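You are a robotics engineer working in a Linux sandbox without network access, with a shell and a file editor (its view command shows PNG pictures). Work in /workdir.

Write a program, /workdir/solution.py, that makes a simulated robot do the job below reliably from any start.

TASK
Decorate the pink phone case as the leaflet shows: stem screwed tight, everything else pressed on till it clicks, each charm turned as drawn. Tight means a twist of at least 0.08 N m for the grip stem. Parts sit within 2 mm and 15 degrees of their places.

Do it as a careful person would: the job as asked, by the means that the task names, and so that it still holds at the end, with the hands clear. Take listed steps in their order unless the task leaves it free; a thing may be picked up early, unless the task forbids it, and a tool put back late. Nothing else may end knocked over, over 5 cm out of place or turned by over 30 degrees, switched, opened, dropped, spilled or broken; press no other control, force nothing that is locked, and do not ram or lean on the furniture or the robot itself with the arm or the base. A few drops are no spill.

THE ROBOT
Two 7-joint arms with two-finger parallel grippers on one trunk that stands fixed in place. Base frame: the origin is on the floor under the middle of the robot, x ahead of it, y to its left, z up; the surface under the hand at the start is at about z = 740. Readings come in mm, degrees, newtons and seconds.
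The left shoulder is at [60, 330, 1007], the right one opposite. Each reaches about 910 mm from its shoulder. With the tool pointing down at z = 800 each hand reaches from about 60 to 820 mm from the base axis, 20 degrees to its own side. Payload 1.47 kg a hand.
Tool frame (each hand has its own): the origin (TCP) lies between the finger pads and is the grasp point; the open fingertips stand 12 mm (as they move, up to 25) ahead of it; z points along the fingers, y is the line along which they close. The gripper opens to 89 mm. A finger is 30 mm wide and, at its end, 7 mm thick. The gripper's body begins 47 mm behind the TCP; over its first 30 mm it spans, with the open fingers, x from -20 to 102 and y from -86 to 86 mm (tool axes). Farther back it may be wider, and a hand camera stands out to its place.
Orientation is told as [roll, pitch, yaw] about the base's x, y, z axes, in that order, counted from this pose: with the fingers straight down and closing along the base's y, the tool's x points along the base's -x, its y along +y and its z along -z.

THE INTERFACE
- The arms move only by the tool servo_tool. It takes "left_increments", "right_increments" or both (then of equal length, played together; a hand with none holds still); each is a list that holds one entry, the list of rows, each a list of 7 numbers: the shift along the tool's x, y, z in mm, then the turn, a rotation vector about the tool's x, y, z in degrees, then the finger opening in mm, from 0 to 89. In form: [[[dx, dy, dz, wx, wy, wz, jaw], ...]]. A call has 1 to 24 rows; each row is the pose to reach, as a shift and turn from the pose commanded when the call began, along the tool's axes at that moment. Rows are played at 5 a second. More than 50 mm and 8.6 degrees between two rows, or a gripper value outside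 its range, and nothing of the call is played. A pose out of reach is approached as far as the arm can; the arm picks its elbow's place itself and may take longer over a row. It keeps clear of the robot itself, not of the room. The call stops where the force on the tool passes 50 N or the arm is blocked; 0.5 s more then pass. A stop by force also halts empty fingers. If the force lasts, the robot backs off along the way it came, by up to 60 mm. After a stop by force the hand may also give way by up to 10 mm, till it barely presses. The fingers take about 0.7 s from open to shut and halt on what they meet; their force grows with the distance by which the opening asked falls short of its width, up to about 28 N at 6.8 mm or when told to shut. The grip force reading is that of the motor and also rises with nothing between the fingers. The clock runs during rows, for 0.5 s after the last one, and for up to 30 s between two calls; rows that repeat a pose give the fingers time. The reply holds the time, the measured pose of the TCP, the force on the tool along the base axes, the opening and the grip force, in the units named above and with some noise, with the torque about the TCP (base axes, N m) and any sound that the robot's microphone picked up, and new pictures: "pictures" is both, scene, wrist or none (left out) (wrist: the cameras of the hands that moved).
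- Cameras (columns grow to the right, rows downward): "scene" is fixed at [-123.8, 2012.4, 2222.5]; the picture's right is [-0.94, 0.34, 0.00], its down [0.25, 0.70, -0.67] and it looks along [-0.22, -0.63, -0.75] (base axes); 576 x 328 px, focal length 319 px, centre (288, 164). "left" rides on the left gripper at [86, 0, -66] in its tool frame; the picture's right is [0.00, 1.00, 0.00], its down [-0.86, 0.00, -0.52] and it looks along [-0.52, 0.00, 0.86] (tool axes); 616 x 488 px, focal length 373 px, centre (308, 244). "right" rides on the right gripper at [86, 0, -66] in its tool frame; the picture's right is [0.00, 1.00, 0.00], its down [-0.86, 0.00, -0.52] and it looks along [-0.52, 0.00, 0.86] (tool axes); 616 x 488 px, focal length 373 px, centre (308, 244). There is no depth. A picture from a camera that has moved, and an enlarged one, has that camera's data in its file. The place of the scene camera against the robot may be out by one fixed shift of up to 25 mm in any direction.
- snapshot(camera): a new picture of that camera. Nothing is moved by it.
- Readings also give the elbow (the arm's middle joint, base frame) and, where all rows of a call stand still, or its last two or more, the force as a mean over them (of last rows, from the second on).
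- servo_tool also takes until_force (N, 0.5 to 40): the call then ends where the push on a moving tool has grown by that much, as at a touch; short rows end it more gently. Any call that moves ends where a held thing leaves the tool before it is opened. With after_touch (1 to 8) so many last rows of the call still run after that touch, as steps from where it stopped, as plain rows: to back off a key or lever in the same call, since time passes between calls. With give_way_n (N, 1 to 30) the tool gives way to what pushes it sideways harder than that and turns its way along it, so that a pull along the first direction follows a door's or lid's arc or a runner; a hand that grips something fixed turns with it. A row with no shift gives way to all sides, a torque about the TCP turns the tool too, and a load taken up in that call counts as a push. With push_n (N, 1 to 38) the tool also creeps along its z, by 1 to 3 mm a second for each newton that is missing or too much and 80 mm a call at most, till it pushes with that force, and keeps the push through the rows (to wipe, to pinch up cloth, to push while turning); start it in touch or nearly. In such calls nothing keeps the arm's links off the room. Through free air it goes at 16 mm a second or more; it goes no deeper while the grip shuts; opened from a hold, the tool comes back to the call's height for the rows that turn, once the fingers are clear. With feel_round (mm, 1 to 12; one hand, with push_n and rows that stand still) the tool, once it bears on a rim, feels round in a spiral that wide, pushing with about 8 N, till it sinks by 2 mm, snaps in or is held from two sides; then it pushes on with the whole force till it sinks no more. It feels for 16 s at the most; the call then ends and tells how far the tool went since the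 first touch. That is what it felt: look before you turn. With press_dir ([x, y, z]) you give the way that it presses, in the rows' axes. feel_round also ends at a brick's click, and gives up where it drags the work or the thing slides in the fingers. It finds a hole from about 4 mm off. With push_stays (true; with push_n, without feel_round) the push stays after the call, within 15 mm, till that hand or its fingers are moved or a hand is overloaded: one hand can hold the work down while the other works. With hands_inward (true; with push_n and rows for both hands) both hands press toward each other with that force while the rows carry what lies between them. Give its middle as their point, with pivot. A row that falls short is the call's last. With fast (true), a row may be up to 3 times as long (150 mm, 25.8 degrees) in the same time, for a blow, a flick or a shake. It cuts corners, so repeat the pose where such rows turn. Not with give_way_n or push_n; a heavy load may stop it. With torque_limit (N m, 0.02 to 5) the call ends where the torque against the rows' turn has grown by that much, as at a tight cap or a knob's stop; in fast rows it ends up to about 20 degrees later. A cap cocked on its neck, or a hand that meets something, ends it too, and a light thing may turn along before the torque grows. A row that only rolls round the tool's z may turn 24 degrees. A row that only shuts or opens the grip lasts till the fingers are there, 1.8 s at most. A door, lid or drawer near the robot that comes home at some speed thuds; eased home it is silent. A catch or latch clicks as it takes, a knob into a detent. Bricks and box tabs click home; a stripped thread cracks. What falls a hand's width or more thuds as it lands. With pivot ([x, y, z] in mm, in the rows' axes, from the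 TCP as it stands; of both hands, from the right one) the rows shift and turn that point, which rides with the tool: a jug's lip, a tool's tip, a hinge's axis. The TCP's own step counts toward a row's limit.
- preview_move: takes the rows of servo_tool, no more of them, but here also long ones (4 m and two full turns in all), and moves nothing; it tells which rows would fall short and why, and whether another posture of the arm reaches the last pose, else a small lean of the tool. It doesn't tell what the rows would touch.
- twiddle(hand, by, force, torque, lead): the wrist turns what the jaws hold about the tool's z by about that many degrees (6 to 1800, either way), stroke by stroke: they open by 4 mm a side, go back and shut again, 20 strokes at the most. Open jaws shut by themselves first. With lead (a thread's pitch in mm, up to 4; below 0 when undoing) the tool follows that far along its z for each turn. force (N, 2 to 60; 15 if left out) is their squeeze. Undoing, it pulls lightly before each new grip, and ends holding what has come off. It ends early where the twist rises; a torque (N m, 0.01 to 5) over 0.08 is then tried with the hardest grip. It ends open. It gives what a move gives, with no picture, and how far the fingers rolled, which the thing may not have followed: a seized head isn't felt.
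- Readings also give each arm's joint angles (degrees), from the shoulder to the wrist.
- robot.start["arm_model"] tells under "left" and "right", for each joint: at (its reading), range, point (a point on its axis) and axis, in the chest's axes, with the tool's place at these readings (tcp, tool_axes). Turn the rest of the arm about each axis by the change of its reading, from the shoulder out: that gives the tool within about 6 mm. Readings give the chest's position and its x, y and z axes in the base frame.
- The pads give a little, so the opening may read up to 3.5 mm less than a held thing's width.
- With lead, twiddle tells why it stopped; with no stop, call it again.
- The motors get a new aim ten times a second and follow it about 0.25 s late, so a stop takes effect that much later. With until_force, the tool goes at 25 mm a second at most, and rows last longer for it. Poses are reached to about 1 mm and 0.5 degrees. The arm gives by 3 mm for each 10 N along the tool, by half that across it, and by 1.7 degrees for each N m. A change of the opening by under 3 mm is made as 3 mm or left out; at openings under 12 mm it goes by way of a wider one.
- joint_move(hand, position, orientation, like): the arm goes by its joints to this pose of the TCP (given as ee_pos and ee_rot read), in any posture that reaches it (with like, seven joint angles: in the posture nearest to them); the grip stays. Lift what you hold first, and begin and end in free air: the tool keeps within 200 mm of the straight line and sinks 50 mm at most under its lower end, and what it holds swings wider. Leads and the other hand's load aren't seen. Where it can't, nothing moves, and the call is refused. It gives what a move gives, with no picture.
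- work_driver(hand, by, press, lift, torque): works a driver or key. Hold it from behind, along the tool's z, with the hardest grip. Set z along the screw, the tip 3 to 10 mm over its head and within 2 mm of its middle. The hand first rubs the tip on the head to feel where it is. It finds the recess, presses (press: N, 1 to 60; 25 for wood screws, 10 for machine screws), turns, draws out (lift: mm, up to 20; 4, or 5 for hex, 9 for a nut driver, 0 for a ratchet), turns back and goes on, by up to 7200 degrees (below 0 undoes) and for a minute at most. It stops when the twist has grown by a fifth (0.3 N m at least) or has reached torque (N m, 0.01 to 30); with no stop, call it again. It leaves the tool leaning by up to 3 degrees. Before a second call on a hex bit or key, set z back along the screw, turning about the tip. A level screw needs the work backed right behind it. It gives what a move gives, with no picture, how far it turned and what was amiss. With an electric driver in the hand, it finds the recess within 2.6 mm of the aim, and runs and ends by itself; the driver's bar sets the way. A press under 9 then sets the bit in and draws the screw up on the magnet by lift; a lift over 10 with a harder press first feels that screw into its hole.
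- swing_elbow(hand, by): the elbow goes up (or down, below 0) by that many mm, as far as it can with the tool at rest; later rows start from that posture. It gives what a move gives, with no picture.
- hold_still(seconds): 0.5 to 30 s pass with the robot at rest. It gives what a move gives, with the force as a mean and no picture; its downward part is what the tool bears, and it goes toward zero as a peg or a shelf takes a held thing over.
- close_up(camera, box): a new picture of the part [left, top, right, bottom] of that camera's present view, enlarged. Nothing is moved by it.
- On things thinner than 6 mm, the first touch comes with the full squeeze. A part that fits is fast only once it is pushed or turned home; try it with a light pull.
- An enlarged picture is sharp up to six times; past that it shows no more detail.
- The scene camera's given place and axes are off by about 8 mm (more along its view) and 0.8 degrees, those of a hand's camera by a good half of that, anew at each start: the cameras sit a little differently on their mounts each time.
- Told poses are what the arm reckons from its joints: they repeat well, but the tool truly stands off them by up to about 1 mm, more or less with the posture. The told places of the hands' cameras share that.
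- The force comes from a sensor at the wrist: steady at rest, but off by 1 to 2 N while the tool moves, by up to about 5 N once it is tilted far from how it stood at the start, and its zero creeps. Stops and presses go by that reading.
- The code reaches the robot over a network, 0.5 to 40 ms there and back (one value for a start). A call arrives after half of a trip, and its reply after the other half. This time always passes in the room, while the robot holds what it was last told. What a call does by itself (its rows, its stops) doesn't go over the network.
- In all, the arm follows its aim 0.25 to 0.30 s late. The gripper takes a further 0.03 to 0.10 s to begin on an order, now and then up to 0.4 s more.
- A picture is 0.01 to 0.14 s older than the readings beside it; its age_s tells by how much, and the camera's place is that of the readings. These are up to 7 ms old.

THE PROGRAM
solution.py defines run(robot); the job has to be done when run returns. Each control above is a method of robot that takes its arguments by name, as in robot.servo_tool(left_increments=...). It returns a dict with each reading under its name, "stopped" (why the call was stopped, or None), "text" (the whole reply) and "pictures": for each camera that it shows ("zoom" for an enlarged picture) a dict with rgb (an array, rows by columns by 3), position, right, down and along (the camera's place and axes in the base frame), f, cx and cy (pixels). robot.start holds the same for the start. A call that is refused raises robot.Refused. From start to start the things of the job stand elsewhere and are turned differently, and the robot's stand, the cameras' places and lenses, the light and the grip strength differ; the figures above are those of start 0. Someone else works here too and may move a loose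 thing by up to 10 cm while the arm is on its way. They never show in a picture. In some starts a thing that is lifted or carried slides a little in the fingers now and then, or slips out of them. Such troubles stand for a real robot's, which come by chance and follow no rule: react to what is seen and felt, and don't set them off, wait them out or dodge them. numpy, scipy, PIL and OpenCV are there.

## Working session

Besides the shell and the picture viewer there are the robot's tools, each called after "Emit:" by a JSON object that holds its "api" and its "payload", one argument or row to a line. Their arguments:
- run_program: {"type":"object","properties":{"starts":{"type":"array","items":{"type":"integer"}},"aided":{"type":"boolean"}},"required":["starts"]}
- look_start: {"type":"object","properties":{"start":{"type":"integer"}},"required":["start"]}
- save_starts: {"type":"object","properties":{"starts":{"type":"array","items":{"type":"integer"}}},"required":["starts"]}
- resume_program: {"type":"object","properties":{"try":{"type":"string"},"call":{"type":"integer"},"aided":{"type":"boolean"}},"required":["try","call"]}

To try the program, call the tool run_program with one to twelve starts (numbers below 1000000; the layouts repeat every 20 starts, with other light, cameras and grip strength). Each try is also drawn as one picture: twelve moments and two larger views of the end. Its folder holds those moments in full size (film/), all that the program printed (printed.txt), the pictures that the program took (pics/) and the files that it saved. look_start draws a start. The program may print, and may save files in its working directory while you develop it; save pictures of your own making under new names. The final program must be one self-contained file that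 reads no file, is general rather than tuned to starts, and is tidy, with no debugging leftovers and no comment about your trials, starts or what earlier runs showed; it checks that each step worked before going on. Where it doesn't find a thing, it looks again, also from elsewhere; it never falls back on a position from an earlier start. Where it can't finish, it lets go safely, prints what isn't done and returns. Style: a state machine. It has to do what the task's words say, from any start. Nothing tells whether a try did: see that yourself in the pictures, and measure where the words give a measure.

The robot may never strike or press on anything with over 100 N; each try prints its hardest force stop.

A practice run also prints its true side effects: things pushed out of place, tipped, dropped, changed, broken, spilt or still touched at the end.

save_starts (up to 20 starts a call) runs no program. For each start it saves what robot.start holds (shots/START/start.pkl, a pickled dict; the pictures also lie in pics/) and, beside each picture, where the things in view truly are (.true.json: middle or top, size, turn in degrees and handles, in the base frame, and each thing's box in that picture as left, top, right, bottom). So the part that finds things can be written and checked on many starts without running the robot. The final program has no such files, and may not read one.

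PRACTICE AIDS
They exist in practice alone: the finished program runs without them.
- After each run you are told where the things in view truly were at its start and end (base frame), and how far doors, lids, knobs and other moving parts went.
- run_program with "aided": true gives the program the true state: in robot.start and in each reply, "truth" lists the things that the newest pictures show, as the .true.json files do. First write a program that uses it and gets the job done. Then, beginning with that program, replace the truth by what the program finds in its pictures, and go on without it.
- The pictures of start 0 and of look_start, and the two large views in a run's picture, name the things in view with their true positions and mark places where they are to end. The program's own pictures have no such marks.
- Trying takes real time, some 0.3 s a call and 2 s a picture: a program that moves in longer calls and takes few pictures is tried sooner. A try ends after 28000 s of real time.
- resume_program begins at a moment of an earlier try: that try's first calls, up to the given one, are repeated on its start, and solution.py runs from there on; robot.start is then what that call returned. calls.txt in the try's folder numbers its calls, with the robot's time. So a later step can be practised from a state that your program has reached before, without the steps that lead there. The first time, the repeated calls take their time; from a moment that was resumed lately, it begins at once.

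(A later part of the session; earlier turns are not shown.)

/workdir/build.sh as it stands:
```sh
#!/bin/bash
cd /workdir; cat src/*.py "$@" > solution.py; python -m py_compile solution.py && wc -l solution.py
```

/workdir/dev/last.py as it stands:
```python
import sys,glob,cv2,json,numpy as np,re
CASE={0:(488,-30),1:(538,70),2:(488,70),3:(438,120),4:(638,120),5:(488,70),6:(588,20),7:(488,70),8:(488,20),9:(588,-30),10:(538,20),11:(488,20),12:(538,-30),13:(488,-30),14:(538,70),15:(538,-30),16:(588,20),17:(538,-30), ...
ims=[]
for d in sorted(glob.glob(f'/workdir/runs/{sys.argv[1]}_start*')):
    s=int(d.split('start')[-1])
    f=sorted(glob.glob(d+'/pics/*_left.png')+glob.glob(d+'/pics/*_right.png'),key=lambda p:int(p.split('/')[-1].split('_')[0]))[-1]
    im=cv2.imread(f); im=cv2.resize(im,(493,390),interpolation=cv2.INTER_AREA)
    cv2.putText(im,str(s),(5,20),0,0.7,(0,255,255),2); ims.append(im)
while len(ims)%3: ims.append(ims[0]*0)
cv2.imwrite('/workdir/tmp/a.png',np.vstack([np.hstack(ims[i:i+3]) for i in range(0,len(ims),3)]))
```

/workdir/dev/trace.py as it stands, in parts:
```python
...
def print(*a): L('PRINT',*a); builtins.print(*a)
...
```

View /workdir/tmp/a.png

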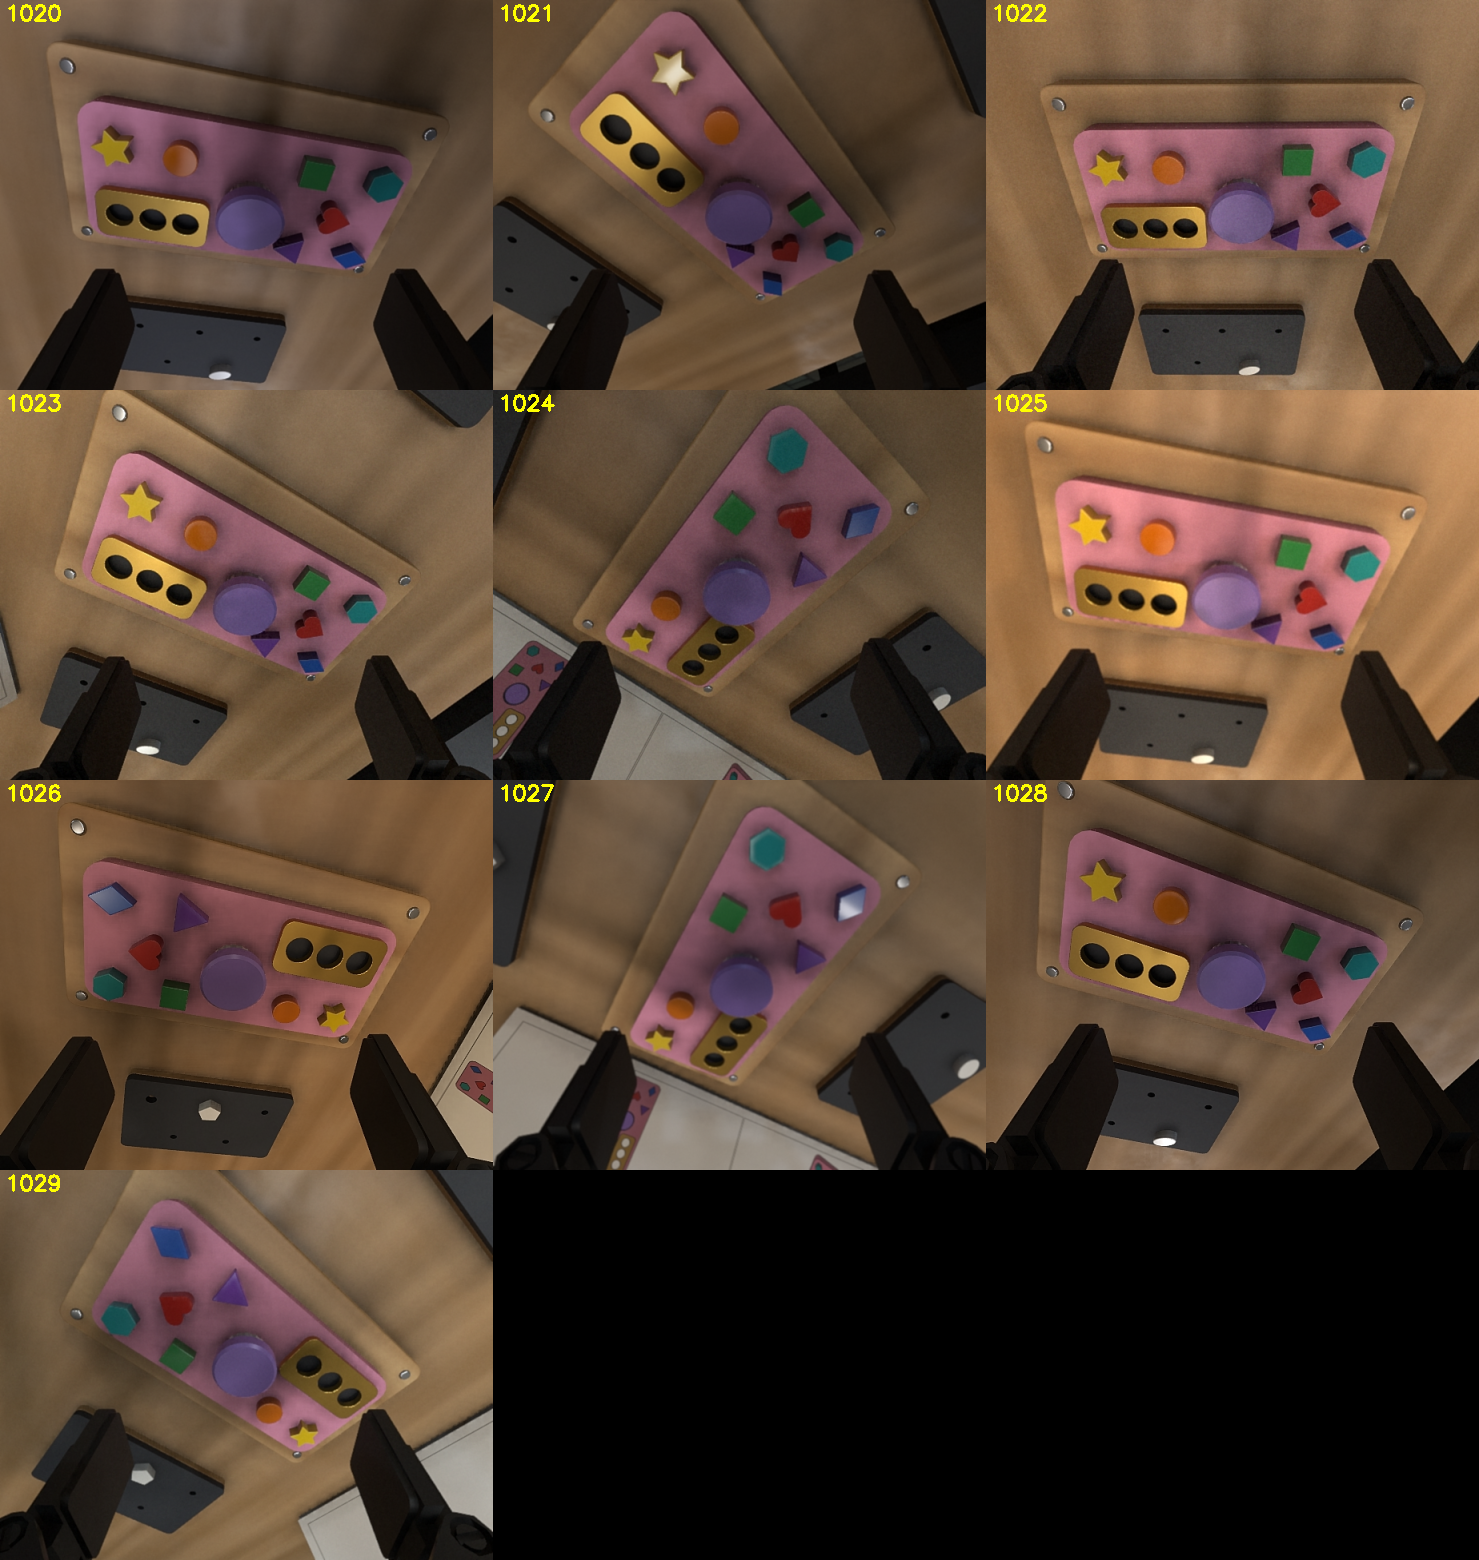

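```bash
cd /workdir; for s in 1033 1031 1030; do echo == $s; sed -n 44,90p runs/058_start$s/calls.txt | awk '{printf "%s:%s:%s ", $1,$2,$4}'; echo; done; grep -h -E 'TRUTH.*grip stem' runs/05[0-3]_*/trace.txt runs/04[589]_*/trace.txt | sed -E "s/.*'centre': \[([^]]*)\].*'yaw': ([-0-9.]+).*/\1 \2/" | awk '{printf "%s/%s ",$3,$4}'; echo; grep -B12 -A3 'torque asked' runs/053_start233/trace.txt | cut -c1-330
```

```text
== 1033
44:59.5:servo_tool 45:60.9:servo_tool 46:65.0:servo_tool 47:65.0:snapshot 48:65.1:close_up 49:67.2:servo_tool 50:68.2:servo_tool 51:70.4:servo_tool 52:71.6:servo_tool 53:72.6:servo_tool 54:72.6:snapshot 55:72.6:close_up 56:74.5:servo_tool 57:77.6:servo_tool 58:78.3:joint_move 59:81.3:servo_tool 60:82.1:joint_move 61:83.7:servo_tool 62:84.6:servo_tool 63:102.6:twiddle 64:103.3:joint_move 65:104.7:servo_tool 66:105.7:servo_tool 67:131.8:twiddle 68:132.6:joint_move 69:134.0:servo_tool 70:134.9:servo_tool 71:135.9:servo_tool 72:153.7:twiddle 73:154.4:joint_move 74:155.8:servo_tool 75:156.8:servo_tool 76:157.7:servo_tool 77:182.3:twiddle 78:183.1:joint_move 79:184.5:servo_tool 80:186.1:servo_tool 81:187.9:servo_tool 82:189.5:servo_tool 83:189.5:snapshot 84:189.6:close_up 85:193.3:servo_tool 86:194.6:joint_move 87:197.8:servo_tool 88:197.8:close_up 89:199.6:servo_tool 90:199.6:close_up 
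== 1031
44:57.3:close_up 45:59.4:servo_tool 46:60.8:servo_tool 47:62.1:servo_tool 48:66.4:servo_tool 49:66.4:snapshot 50:66.4:close_up 51:68.6:servo_tool 52:71.1:servo_tool 53:72.3:servo_tool 54:73.3:servo_tool 55:73.3:snapshot 56:73.3:close_up 57:75.2:servo_tool 58:76.8:servo_tool 59:79.8:servo_tool 60:80.6:joint_move 61:83.6:servo_tool 62:84.4:joint_move 63:85.8:servo_tool 64:86.8:servo_tool 65:87.8:servo_tool 66:88.8:servo_tool 67:106.2:twiddle 68:107.0:joint_move 69:108.6:servo_tool 70:109.6:servo_tool 71:110.6:servo_tool 72:111.5:servo_tool 73:137.8:twiddle 74:138.6:joint_move 75:140.0:servo_tool 76:141.0:servo_tool 77:166.9:twiddle 78:167.7:joint_move 79:169.1:servo_tool 80:170.7:servo_tool 81:172.6:servo_tool 82:174.2:servo_tool 83:174.2:snapshot 84:174.2:close_up 85:178.2:servo_tool 86:179.5:joint_move 87:182.3:servo_tool 88:182.4:close_up 89:184.2:servo_tool 90:184.2:close_up 
== 1030
44:58.4:servo_tool 45:59.8:servo_tool 46:61.1:servo_tool 47:65.3:servo_tool 48:65.4:snapshot 49:65.4:close_up 50:67.5:servo_tool 51:69.7:servo_tool 52:70.8:servo_tool 53:71.8:servo_tool 54:71.8:snapshot 55:71.9:close_up 56:73.7:servo_tool 57:74.6:servo_tool 58:75.6:servo_tool 59:76.5:servo_tool 60:78.1:servo_tool 61:81.1:servo_tool 62:81.8:joint_move 63:84.8:servo_tool 64:85.6:joint_move 65:86.9:servo_tool 66:87.9:servo_tool 67:88.8:servo_tool 68:89.8:servo_tool 69:107.0:twiddle 70:107.8:joint_move 71:109.2:servo_tool 72:110.1:servo_tool 73:136.0:twiddle 74:136.7:joint_move 75:138.1:servo_tool 76:139.1:servo_tool 77:164.2:twiddle 78:165.0:joint_move 79:166.3:servo_tool 80:167.9:servo_tool 81:169.8:servo_tool 82:171.3:servo_tool 83:171.3:snapshot 84:171.4:close_up 85:175.3:servo_tool 86:176.6:joint_move 87:179.4:servo_tool 88:179.4:close_up 89:181.2:servo_tool 90:181.2:close_up 
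776.0/93.0 776.0/120.0 776.0/106.0 776.0/109.0 776.0/108.0 776.0/105.0 776.0/104.0 776.0/103.0 776.0/105.0 776.0/108.0 776.0/104.0 776.0/109.0 776.0/104.0 776.0/103.0 776.0/107.0 776.0/103.0 776.0/108.0 776.0/-166.0 776.0/-171.0 776.0/103.0 776.0/105.0 776.0/105.0 776.0/103.0 776.0/109.0 776.0/104.0 776.0/104.0 776.0/103.0 776.0/103.0 776.0/104.0 776.0/88.0 776.0/106.0 776.0/100.0 776.0/109.0 776.0/106.0 776.0/108.0 776.0/107.0 776.0/119.0 776.0/105.0 776.0/107.0 776.0/103.0 776.0/108.0 776.0/-165.0 776.0/104.0 776.0/98.0 776.0/-11.0 776.0/69.0 776.0/172.0 776.0/75.0 776.0/3.0 776.0/106.0 776.0/108.0 776.0/108.0 776.0/114.0 776.0/104.0 776.0/108.0 776.0/102.0 776.0/107.0 
  93.2  > push 5 [0.3 0.1 2.3] 
  94.6    #72 r [483.9 -30.4 797.6] w42 E75 F [ 0.   0.2 -0.1] gap 33.8
 120.3    #73 r [484.7 -30.1 797. ] w162 E13 F [0.1 0.  0.2] gap 38.0 fingers rolled: 240.0 strokes: 3
 121.2    #74 r [484.7 -30.2 797. ] w162 E13 F [0.  0.  0.1] gap 38.0
 122.6    #75 r [484.7 -30.1 797. ] w162 E13 F [0.  0.  0.1] gap 33.1
 123.5    #76 r [483.7 -30.3 797.2] w162 E13 F [-0.1  0.3  0.1] gap 33.1
 141.9    #77 r [484.4 -30.7 796.9] w102 E24 F [0.1 0.2 0. ] gap 38.0 fingers rolled: 240.0 strokes: 3
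 142.7    #78 r [484.4 -30.7 796.9] w102 E24 F [ 0.1  0.1 -0.1] gap 38.0
 144.1    #79 r [484.4 -30.7 796.9] w102 E24 F [0.1 0.2 0. ] gap 33.1
 145.1    #80 r [484.4 -30.7 796.9] w102 E24 F [0.1 0.2 0. ] gap 33.1
 146.1    #81 r [483.3 -30.1 796.9] w102 E24 F [ 0.3 -0.1  0. ] gap 33.1
 147.1    #82 r [483.3 -30.1 796.9] w101 E24 F [ 0.3 -0.1  0. ] gap 33.1
 172.7    #83 r [484.  -30.3 796.9] w109 E14 F [0.  0.2 0. ] gap 38.4 fingers rolled: 188.0 strokes: 4 stopped: the twist at the wrist rose to the torque asked for
 173.5    #84 r [484.  -30.3 796.9] w109 E14 F [0.1 0.2 0.1] gap 38.4
 173.5 == release stem
 174.9    #85 r [484.  -30.3 796.9] w109 E14 F [-0.1  0.2  0. ] gap 43.7
```

```bash
cd /workdir && cp solution.py bak/final_057.py && cat > solution.py <<'E'
def run(robot):
    s = robot.start
    side = min(("left", "right"), key=lambda h: s[h + "_ee_pos"][2])
    def show(tag, r):
        t = r.get("truth") or []
        t = t["things"] if isinstance(t, dict) else t
        print(tag, r[side + "_ee_rot"], "torque", r[side + "_wrist_torque"], "gap", r[side + "_finger_gap"], r.get("stopped"),
              [x for x in t if x["name"] == "grip stem"])
    def rows(r, **k):
        return robot.servo_tool(**{side + "_increments": [r]}, pictures="wrist", **k)
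    show("open", rows([[0, 0, 0, 0, 0, 0, 38]] * 2))
    show("shut", rows([[0, 0, 0, 0, 0, 0, 0]] * 5))
    for _ in range(4):
        show("turn 2 deg", rows([[0, 0, 0, 0, 0, a, 0] for a in (1, 2, 2, 2)]))
    show("open", rows([[0, 0, 0, 0, 0, 0, 38]] * 4))
E
```

```text
(no output)
```

Emit:
{"api": "resume_program", "payload": {
  "try": "058_start1033",
  "call": 78,
  "aided": true
}}

```text
start 1033: the program ran to its end; ended at 193 s after 7 calls; force stops 0; side effects: none; picture: runs/059_start1033/film.png
truly, at the start (base frame, mm): star charm middle [499.0, 120.0, 754.0], turned -70.0 degrees; round charm middle [548.0, 120.0, 754.0], turned -90.0 degrees; triangle charm middle [525.0, -231.0, 754.0], turned -115.0 degrees; square charm middle [448.0, 120.0, 754.0], turned -60.0 degrees; heart charm middle [491.0, -223.0, 758.0], turned 15.0 degrees; diamond charm middle [548.0, -180.0, 754.0], turned -120.0 degrees; hexagon charm middle [523.0, 170.0, 754.0], turned -75.0 degrees; camera guard middle [324.0, 14.0, 744.0], turned 106.0 degrees; grip stem middle [448.0, -180.0, 759.0], turned -90.0 degrees; grip disc middle [411.0, -266.0, 745.0], turned -118.0 degrees; pentagon charm middle [499.0, -180.0, 754.0], turned -65.0 degrees; charm case middle [488.0, -30.0, 762.0], turned -90.0 degrees; oval charm middle [473.0, 170.0, 754.0], turned -65.0 degrees
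truly, at the end (base frame, mm): star charm middle [499.0, 120.0, 754.0], turned -70.0 degrees; round charm middle [548.0, 120.0, 754.0], turned -90.0 degrees; triangle charm middle [525.0, -231.0, 754.0], turned -115.0 degrees; square charm middle [448.0, 120.0, 754.0], turned -60.0 degrees; heart charm middle [491.0, -223.0, 758.0], turned 15.0 degrees; diamond charm middle [548.0, -180.0, 754.0], turned -120.0 degrees; hexagon charm middle [523.0, 170.0, 754.0], turned -75.0 degrees; camera guard middle [324.0, 14.0, 744.0], turned 106.0 degrees; grip stem middle [484.0, -30.0, 776.0], turned -116.0 degrees; grip disc middle [411.0, -266.0, 745.0], turned -118.0 degrees; charm case middle [488.0, -30.0, 762.0], turned -91.0 degrees; pentagon charm middle [499.0, -180.0, 754.0], turned -65.0 degrees; oval charm middle [473.0, 170.0, 754.0], turned -65.0 degrees; purple lead middle [388.0, 465.0, 742.0]; leaflet middle [766.0, 98.0, 873.0], turned -71.0 degrees; small purple plug middle [507.0, 441.0, 744.0], turned -90.0 degrees
open [0.6, 0.5, -172.4] torque [-0.02, -0.04, 0.0] gap 38.2 None [{'name': 'grip stem', 'centre': [484.0, -30.0, 776.0], 'size': [26.0, 26.0, 22.0], 'yaw': -112.0, 'tilt': 0, 'foot_top_z': [766.0, 787.0]}]
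shut [0.6, 0.5, -172.4] torque [-0.05, -0.04, 0.0] gap 26.1 None [{'name': 'grip stem', 'centre': [484.0, -30.0, 776.0], 'size': [26.0, 26.0, 22.0], 'yaw': -112.0, 'tilt': 0, 'foot_top_z': [765.0, 787.0]}]
turn 2 deg [0.6, 0.5, -174.1] torque [0.05, -0.05, 0.13] gap 26.1 None [{'name': 'grip stem', 'centre': [484.0, -30.0, 776.0], 'size': [26.0, 26.0, 22.0], 'yaw': -114.0, 'tilt': 0, 'foot_top_z': [766.0, 787.0]}]
turn 2 deg [0.6, 0.5, -176.1] torque [0.01, -0.02, 0.13] gap 26.1 None [{'name': 'grip stem', 'centre': [484.0, -30.0, 776.0], 'size': [26.0, 26.0, 22.0], 'yaw': -116.0, 'tilt': 0, 'foot_top_z': [765.0, 787.0]}]
turn 2 deg [0.6, 0.5, -177.9] torque [0.05, -0.06, 0.29] gap 26.1 None [{'name': 'grip stem', 'centre': [484.0, -30.0, 776.0], 'size': [26.0, 26.0, 22.0], 'yaw': -117.0, 'tilt': 0, 'foot_top_z': [765.0, 787.0]}]
turn 2 deg [0.6, 0.5, -179.7] torque [0.02, 0.0, 0.25] gap 26.1 None [{'name': 'grip stem', 'centre': [484.0, -30.0, 776.0], 'size': [26.0, 26.0, 22.0], 'yaw': -117.0, 'tilt': 0, 'foot_top_z': [765.0, 787.0]}]
open [0.6, 0.5, 179.5] torque [0.02, -0.01, -0.01] gap 37.4 None [{'name': 'grip stem', 'centre': [484.0, -30.0, 776.0], 'size': [26.0, 26.0, 22.0], 'yaw': -116.0, 'tilt': 0, 'foot_top_z': [765.0, 787.0]}]
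```

```bash
cd /workdir && ./build.sh && md5sum solution.py bak/final_057.py runs/058_start1033/solution.py
```

```text
1787 solution.py
63117c1b9428aa3ba7006c1cf34a920b  solution.py
63117c1b9428aa3ba7006c1cf34a920b  bak/final_057.py
63117c1b9428aa3ba7006c1cf34a920b  runs/058_start1033/solution.py
```

```bash
cd /workdir; python dev/last.py 058; python - <<'E'
import subprocess,glob
CASE={0:(488,-30),1:(538,70),2:(488,70),3:(438,120),4:(638,120),5:(488,70),6:(588,20),7:(488,70),8:(488,20),9:(588,-30),10:(538,20),11:(488,20),12:(538,-30),13:(488,-30),14:(538,70),15:(538,-30),16:(588,20),17:(538,-30),18:(638,-30),19:(638,70)}
for d in sorted(glob.glob('runs/05[78]_start*')):
    s=int(d.split('start')[-1]); c=CASE[s%20]
    o=subprocess.run(['python','tmp/pent.py',d,str(c[0]+11),str(c[1]-150)],capture_output=True,text=True).stdout.splitlines()
    o=[l.split() for l in o]; o=[(l[0],l[-3]) for l in o if float(l[-1])>0.7 and 150<float(l[2])<240]
    last=max(int(p.split('/')[-1].split('_')[0]) for p in glob.glob(d+'/pics/*.png'))
    print(s,'first',o[:1],'last',o[-2:],'of',last)
E
```

```text
1020 first [('013_left.png', '25.2')] last [('431_right.png', '25.3'), ('443_right.png', '24.5')] of 476
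1021 first [('014_left.png', '24.8')] last [('374_right.png', '24.7'), ('384_right.png', '25.8')] of 419
1022 first [('013_left.png', '25.9')] last [('195_left.png', '25.3'), ('405_right.png', '24.5')] of 444
1023 first [('013_left.png', '24.8')] last [('204_left.png', '25.2'), ('408_right.png', '26.1')] of 449
1024 first [('014_left.png', '25.1')] last [('069_left.png', '25.7'), ('393_right.png', '25.4')] of 435
1025 first [('014_left.png', '24.9')] last [('215_left.png', '24.4'), ('404_right.png', '24.7')] of 441
1026 first [('014_left.png', '24.9')] last [('456_right.png', '26.7'), ('466_right.png', '24.5')] of 467
1027 first [('013_left.png', '24.7')] last [('403_right.png', '24.5'), ('415_right.png', '25.7')] of 453
1028 first [('030_right.png', '24.8')] last [('257_right.png', '26.0'), ('404_right.png', '24.8')] of 439
1029 first [('016_left.png', '25.5')] last [('277_left.png', '25.5'), ('378_left.png', '25.2')] of 480
1030 first [('015_left.png', '25.5')] last [('386_right.png', '23.7'), ('397_right.png', '25.4')] of 434
1031 first [('000_right.png', '24.9')] last [('364_right.png', '26.6'), ('377_right.png', '22.8')] of 413
1032 first [('014_left.png', '24.3')] last [('425_zoom.png', '24.8'), ('441_right.png', '24.5')] of 442
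1033 first [('014_left.png', '24.8')] last [('159_left.png', '25.1'), ('176_left.png', '25.1')] of 432
1034 first [('015_left.png', '24.8')] last [('245_right.png', '24.3'), ('420_right.png', '24.2')] of 421
1035 first [('015_left.png', '24.0')] last [('207_left.png', '25.2'), ('241_left.png', '24.8')] of 460
1036 first [('014_left.png', '25.5')] last [('405_right.png', '27.0'), ('422_right.png', '24.9')] of 457
1037 first [('014_left.png', '25.2')] last [('041_right.png', '24.3'), ('325_right.png', '25.0')] of 434
1038 first [('015_left.png', '24.7')] last [('421_right.png', '24.4'), ('437_right.png', '24.1')] of 472
1039 first [('013_left.png', '24.3')] last [('392_right.png', '25.8'), ('409_right.png', '25.8')] of 443
```

View /workdir/tmp/a.png

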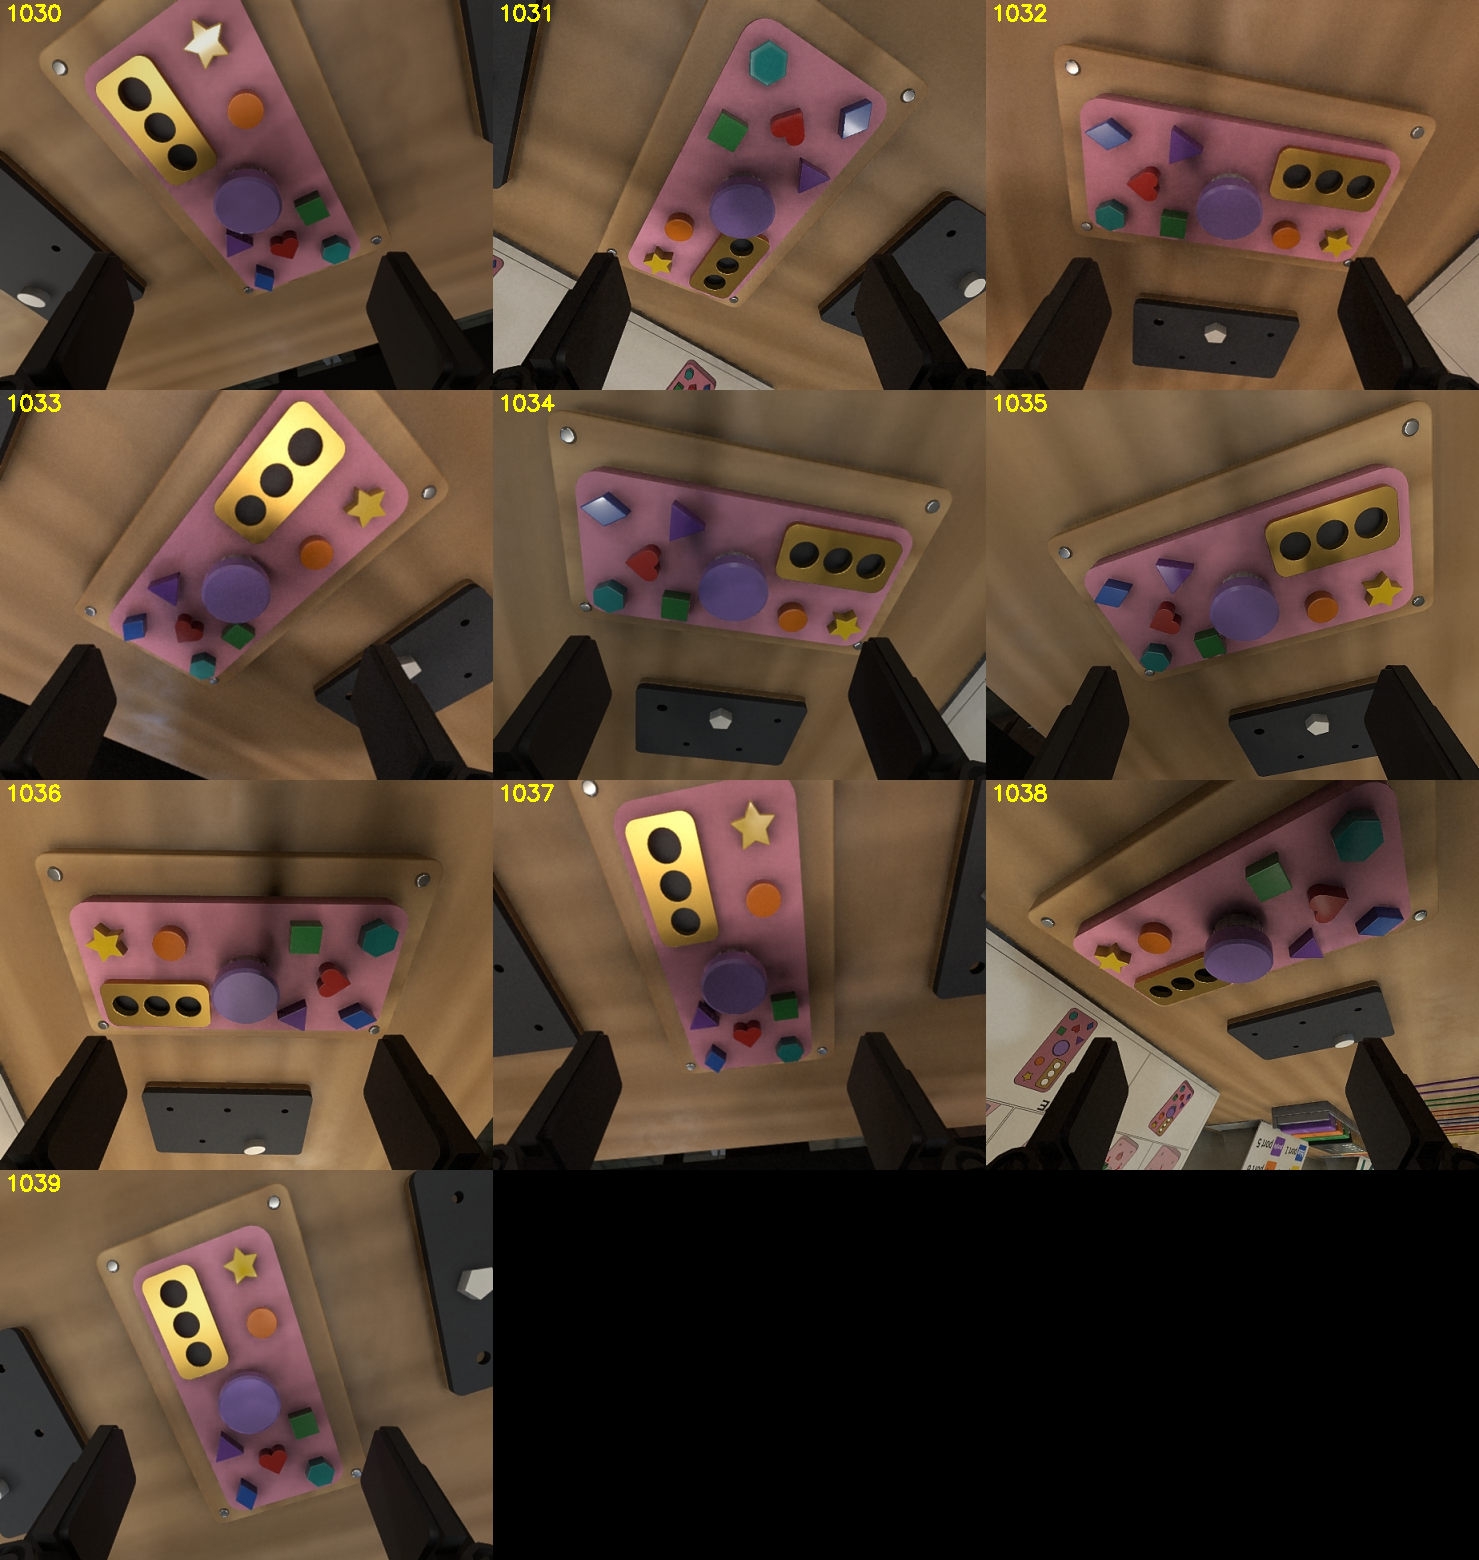

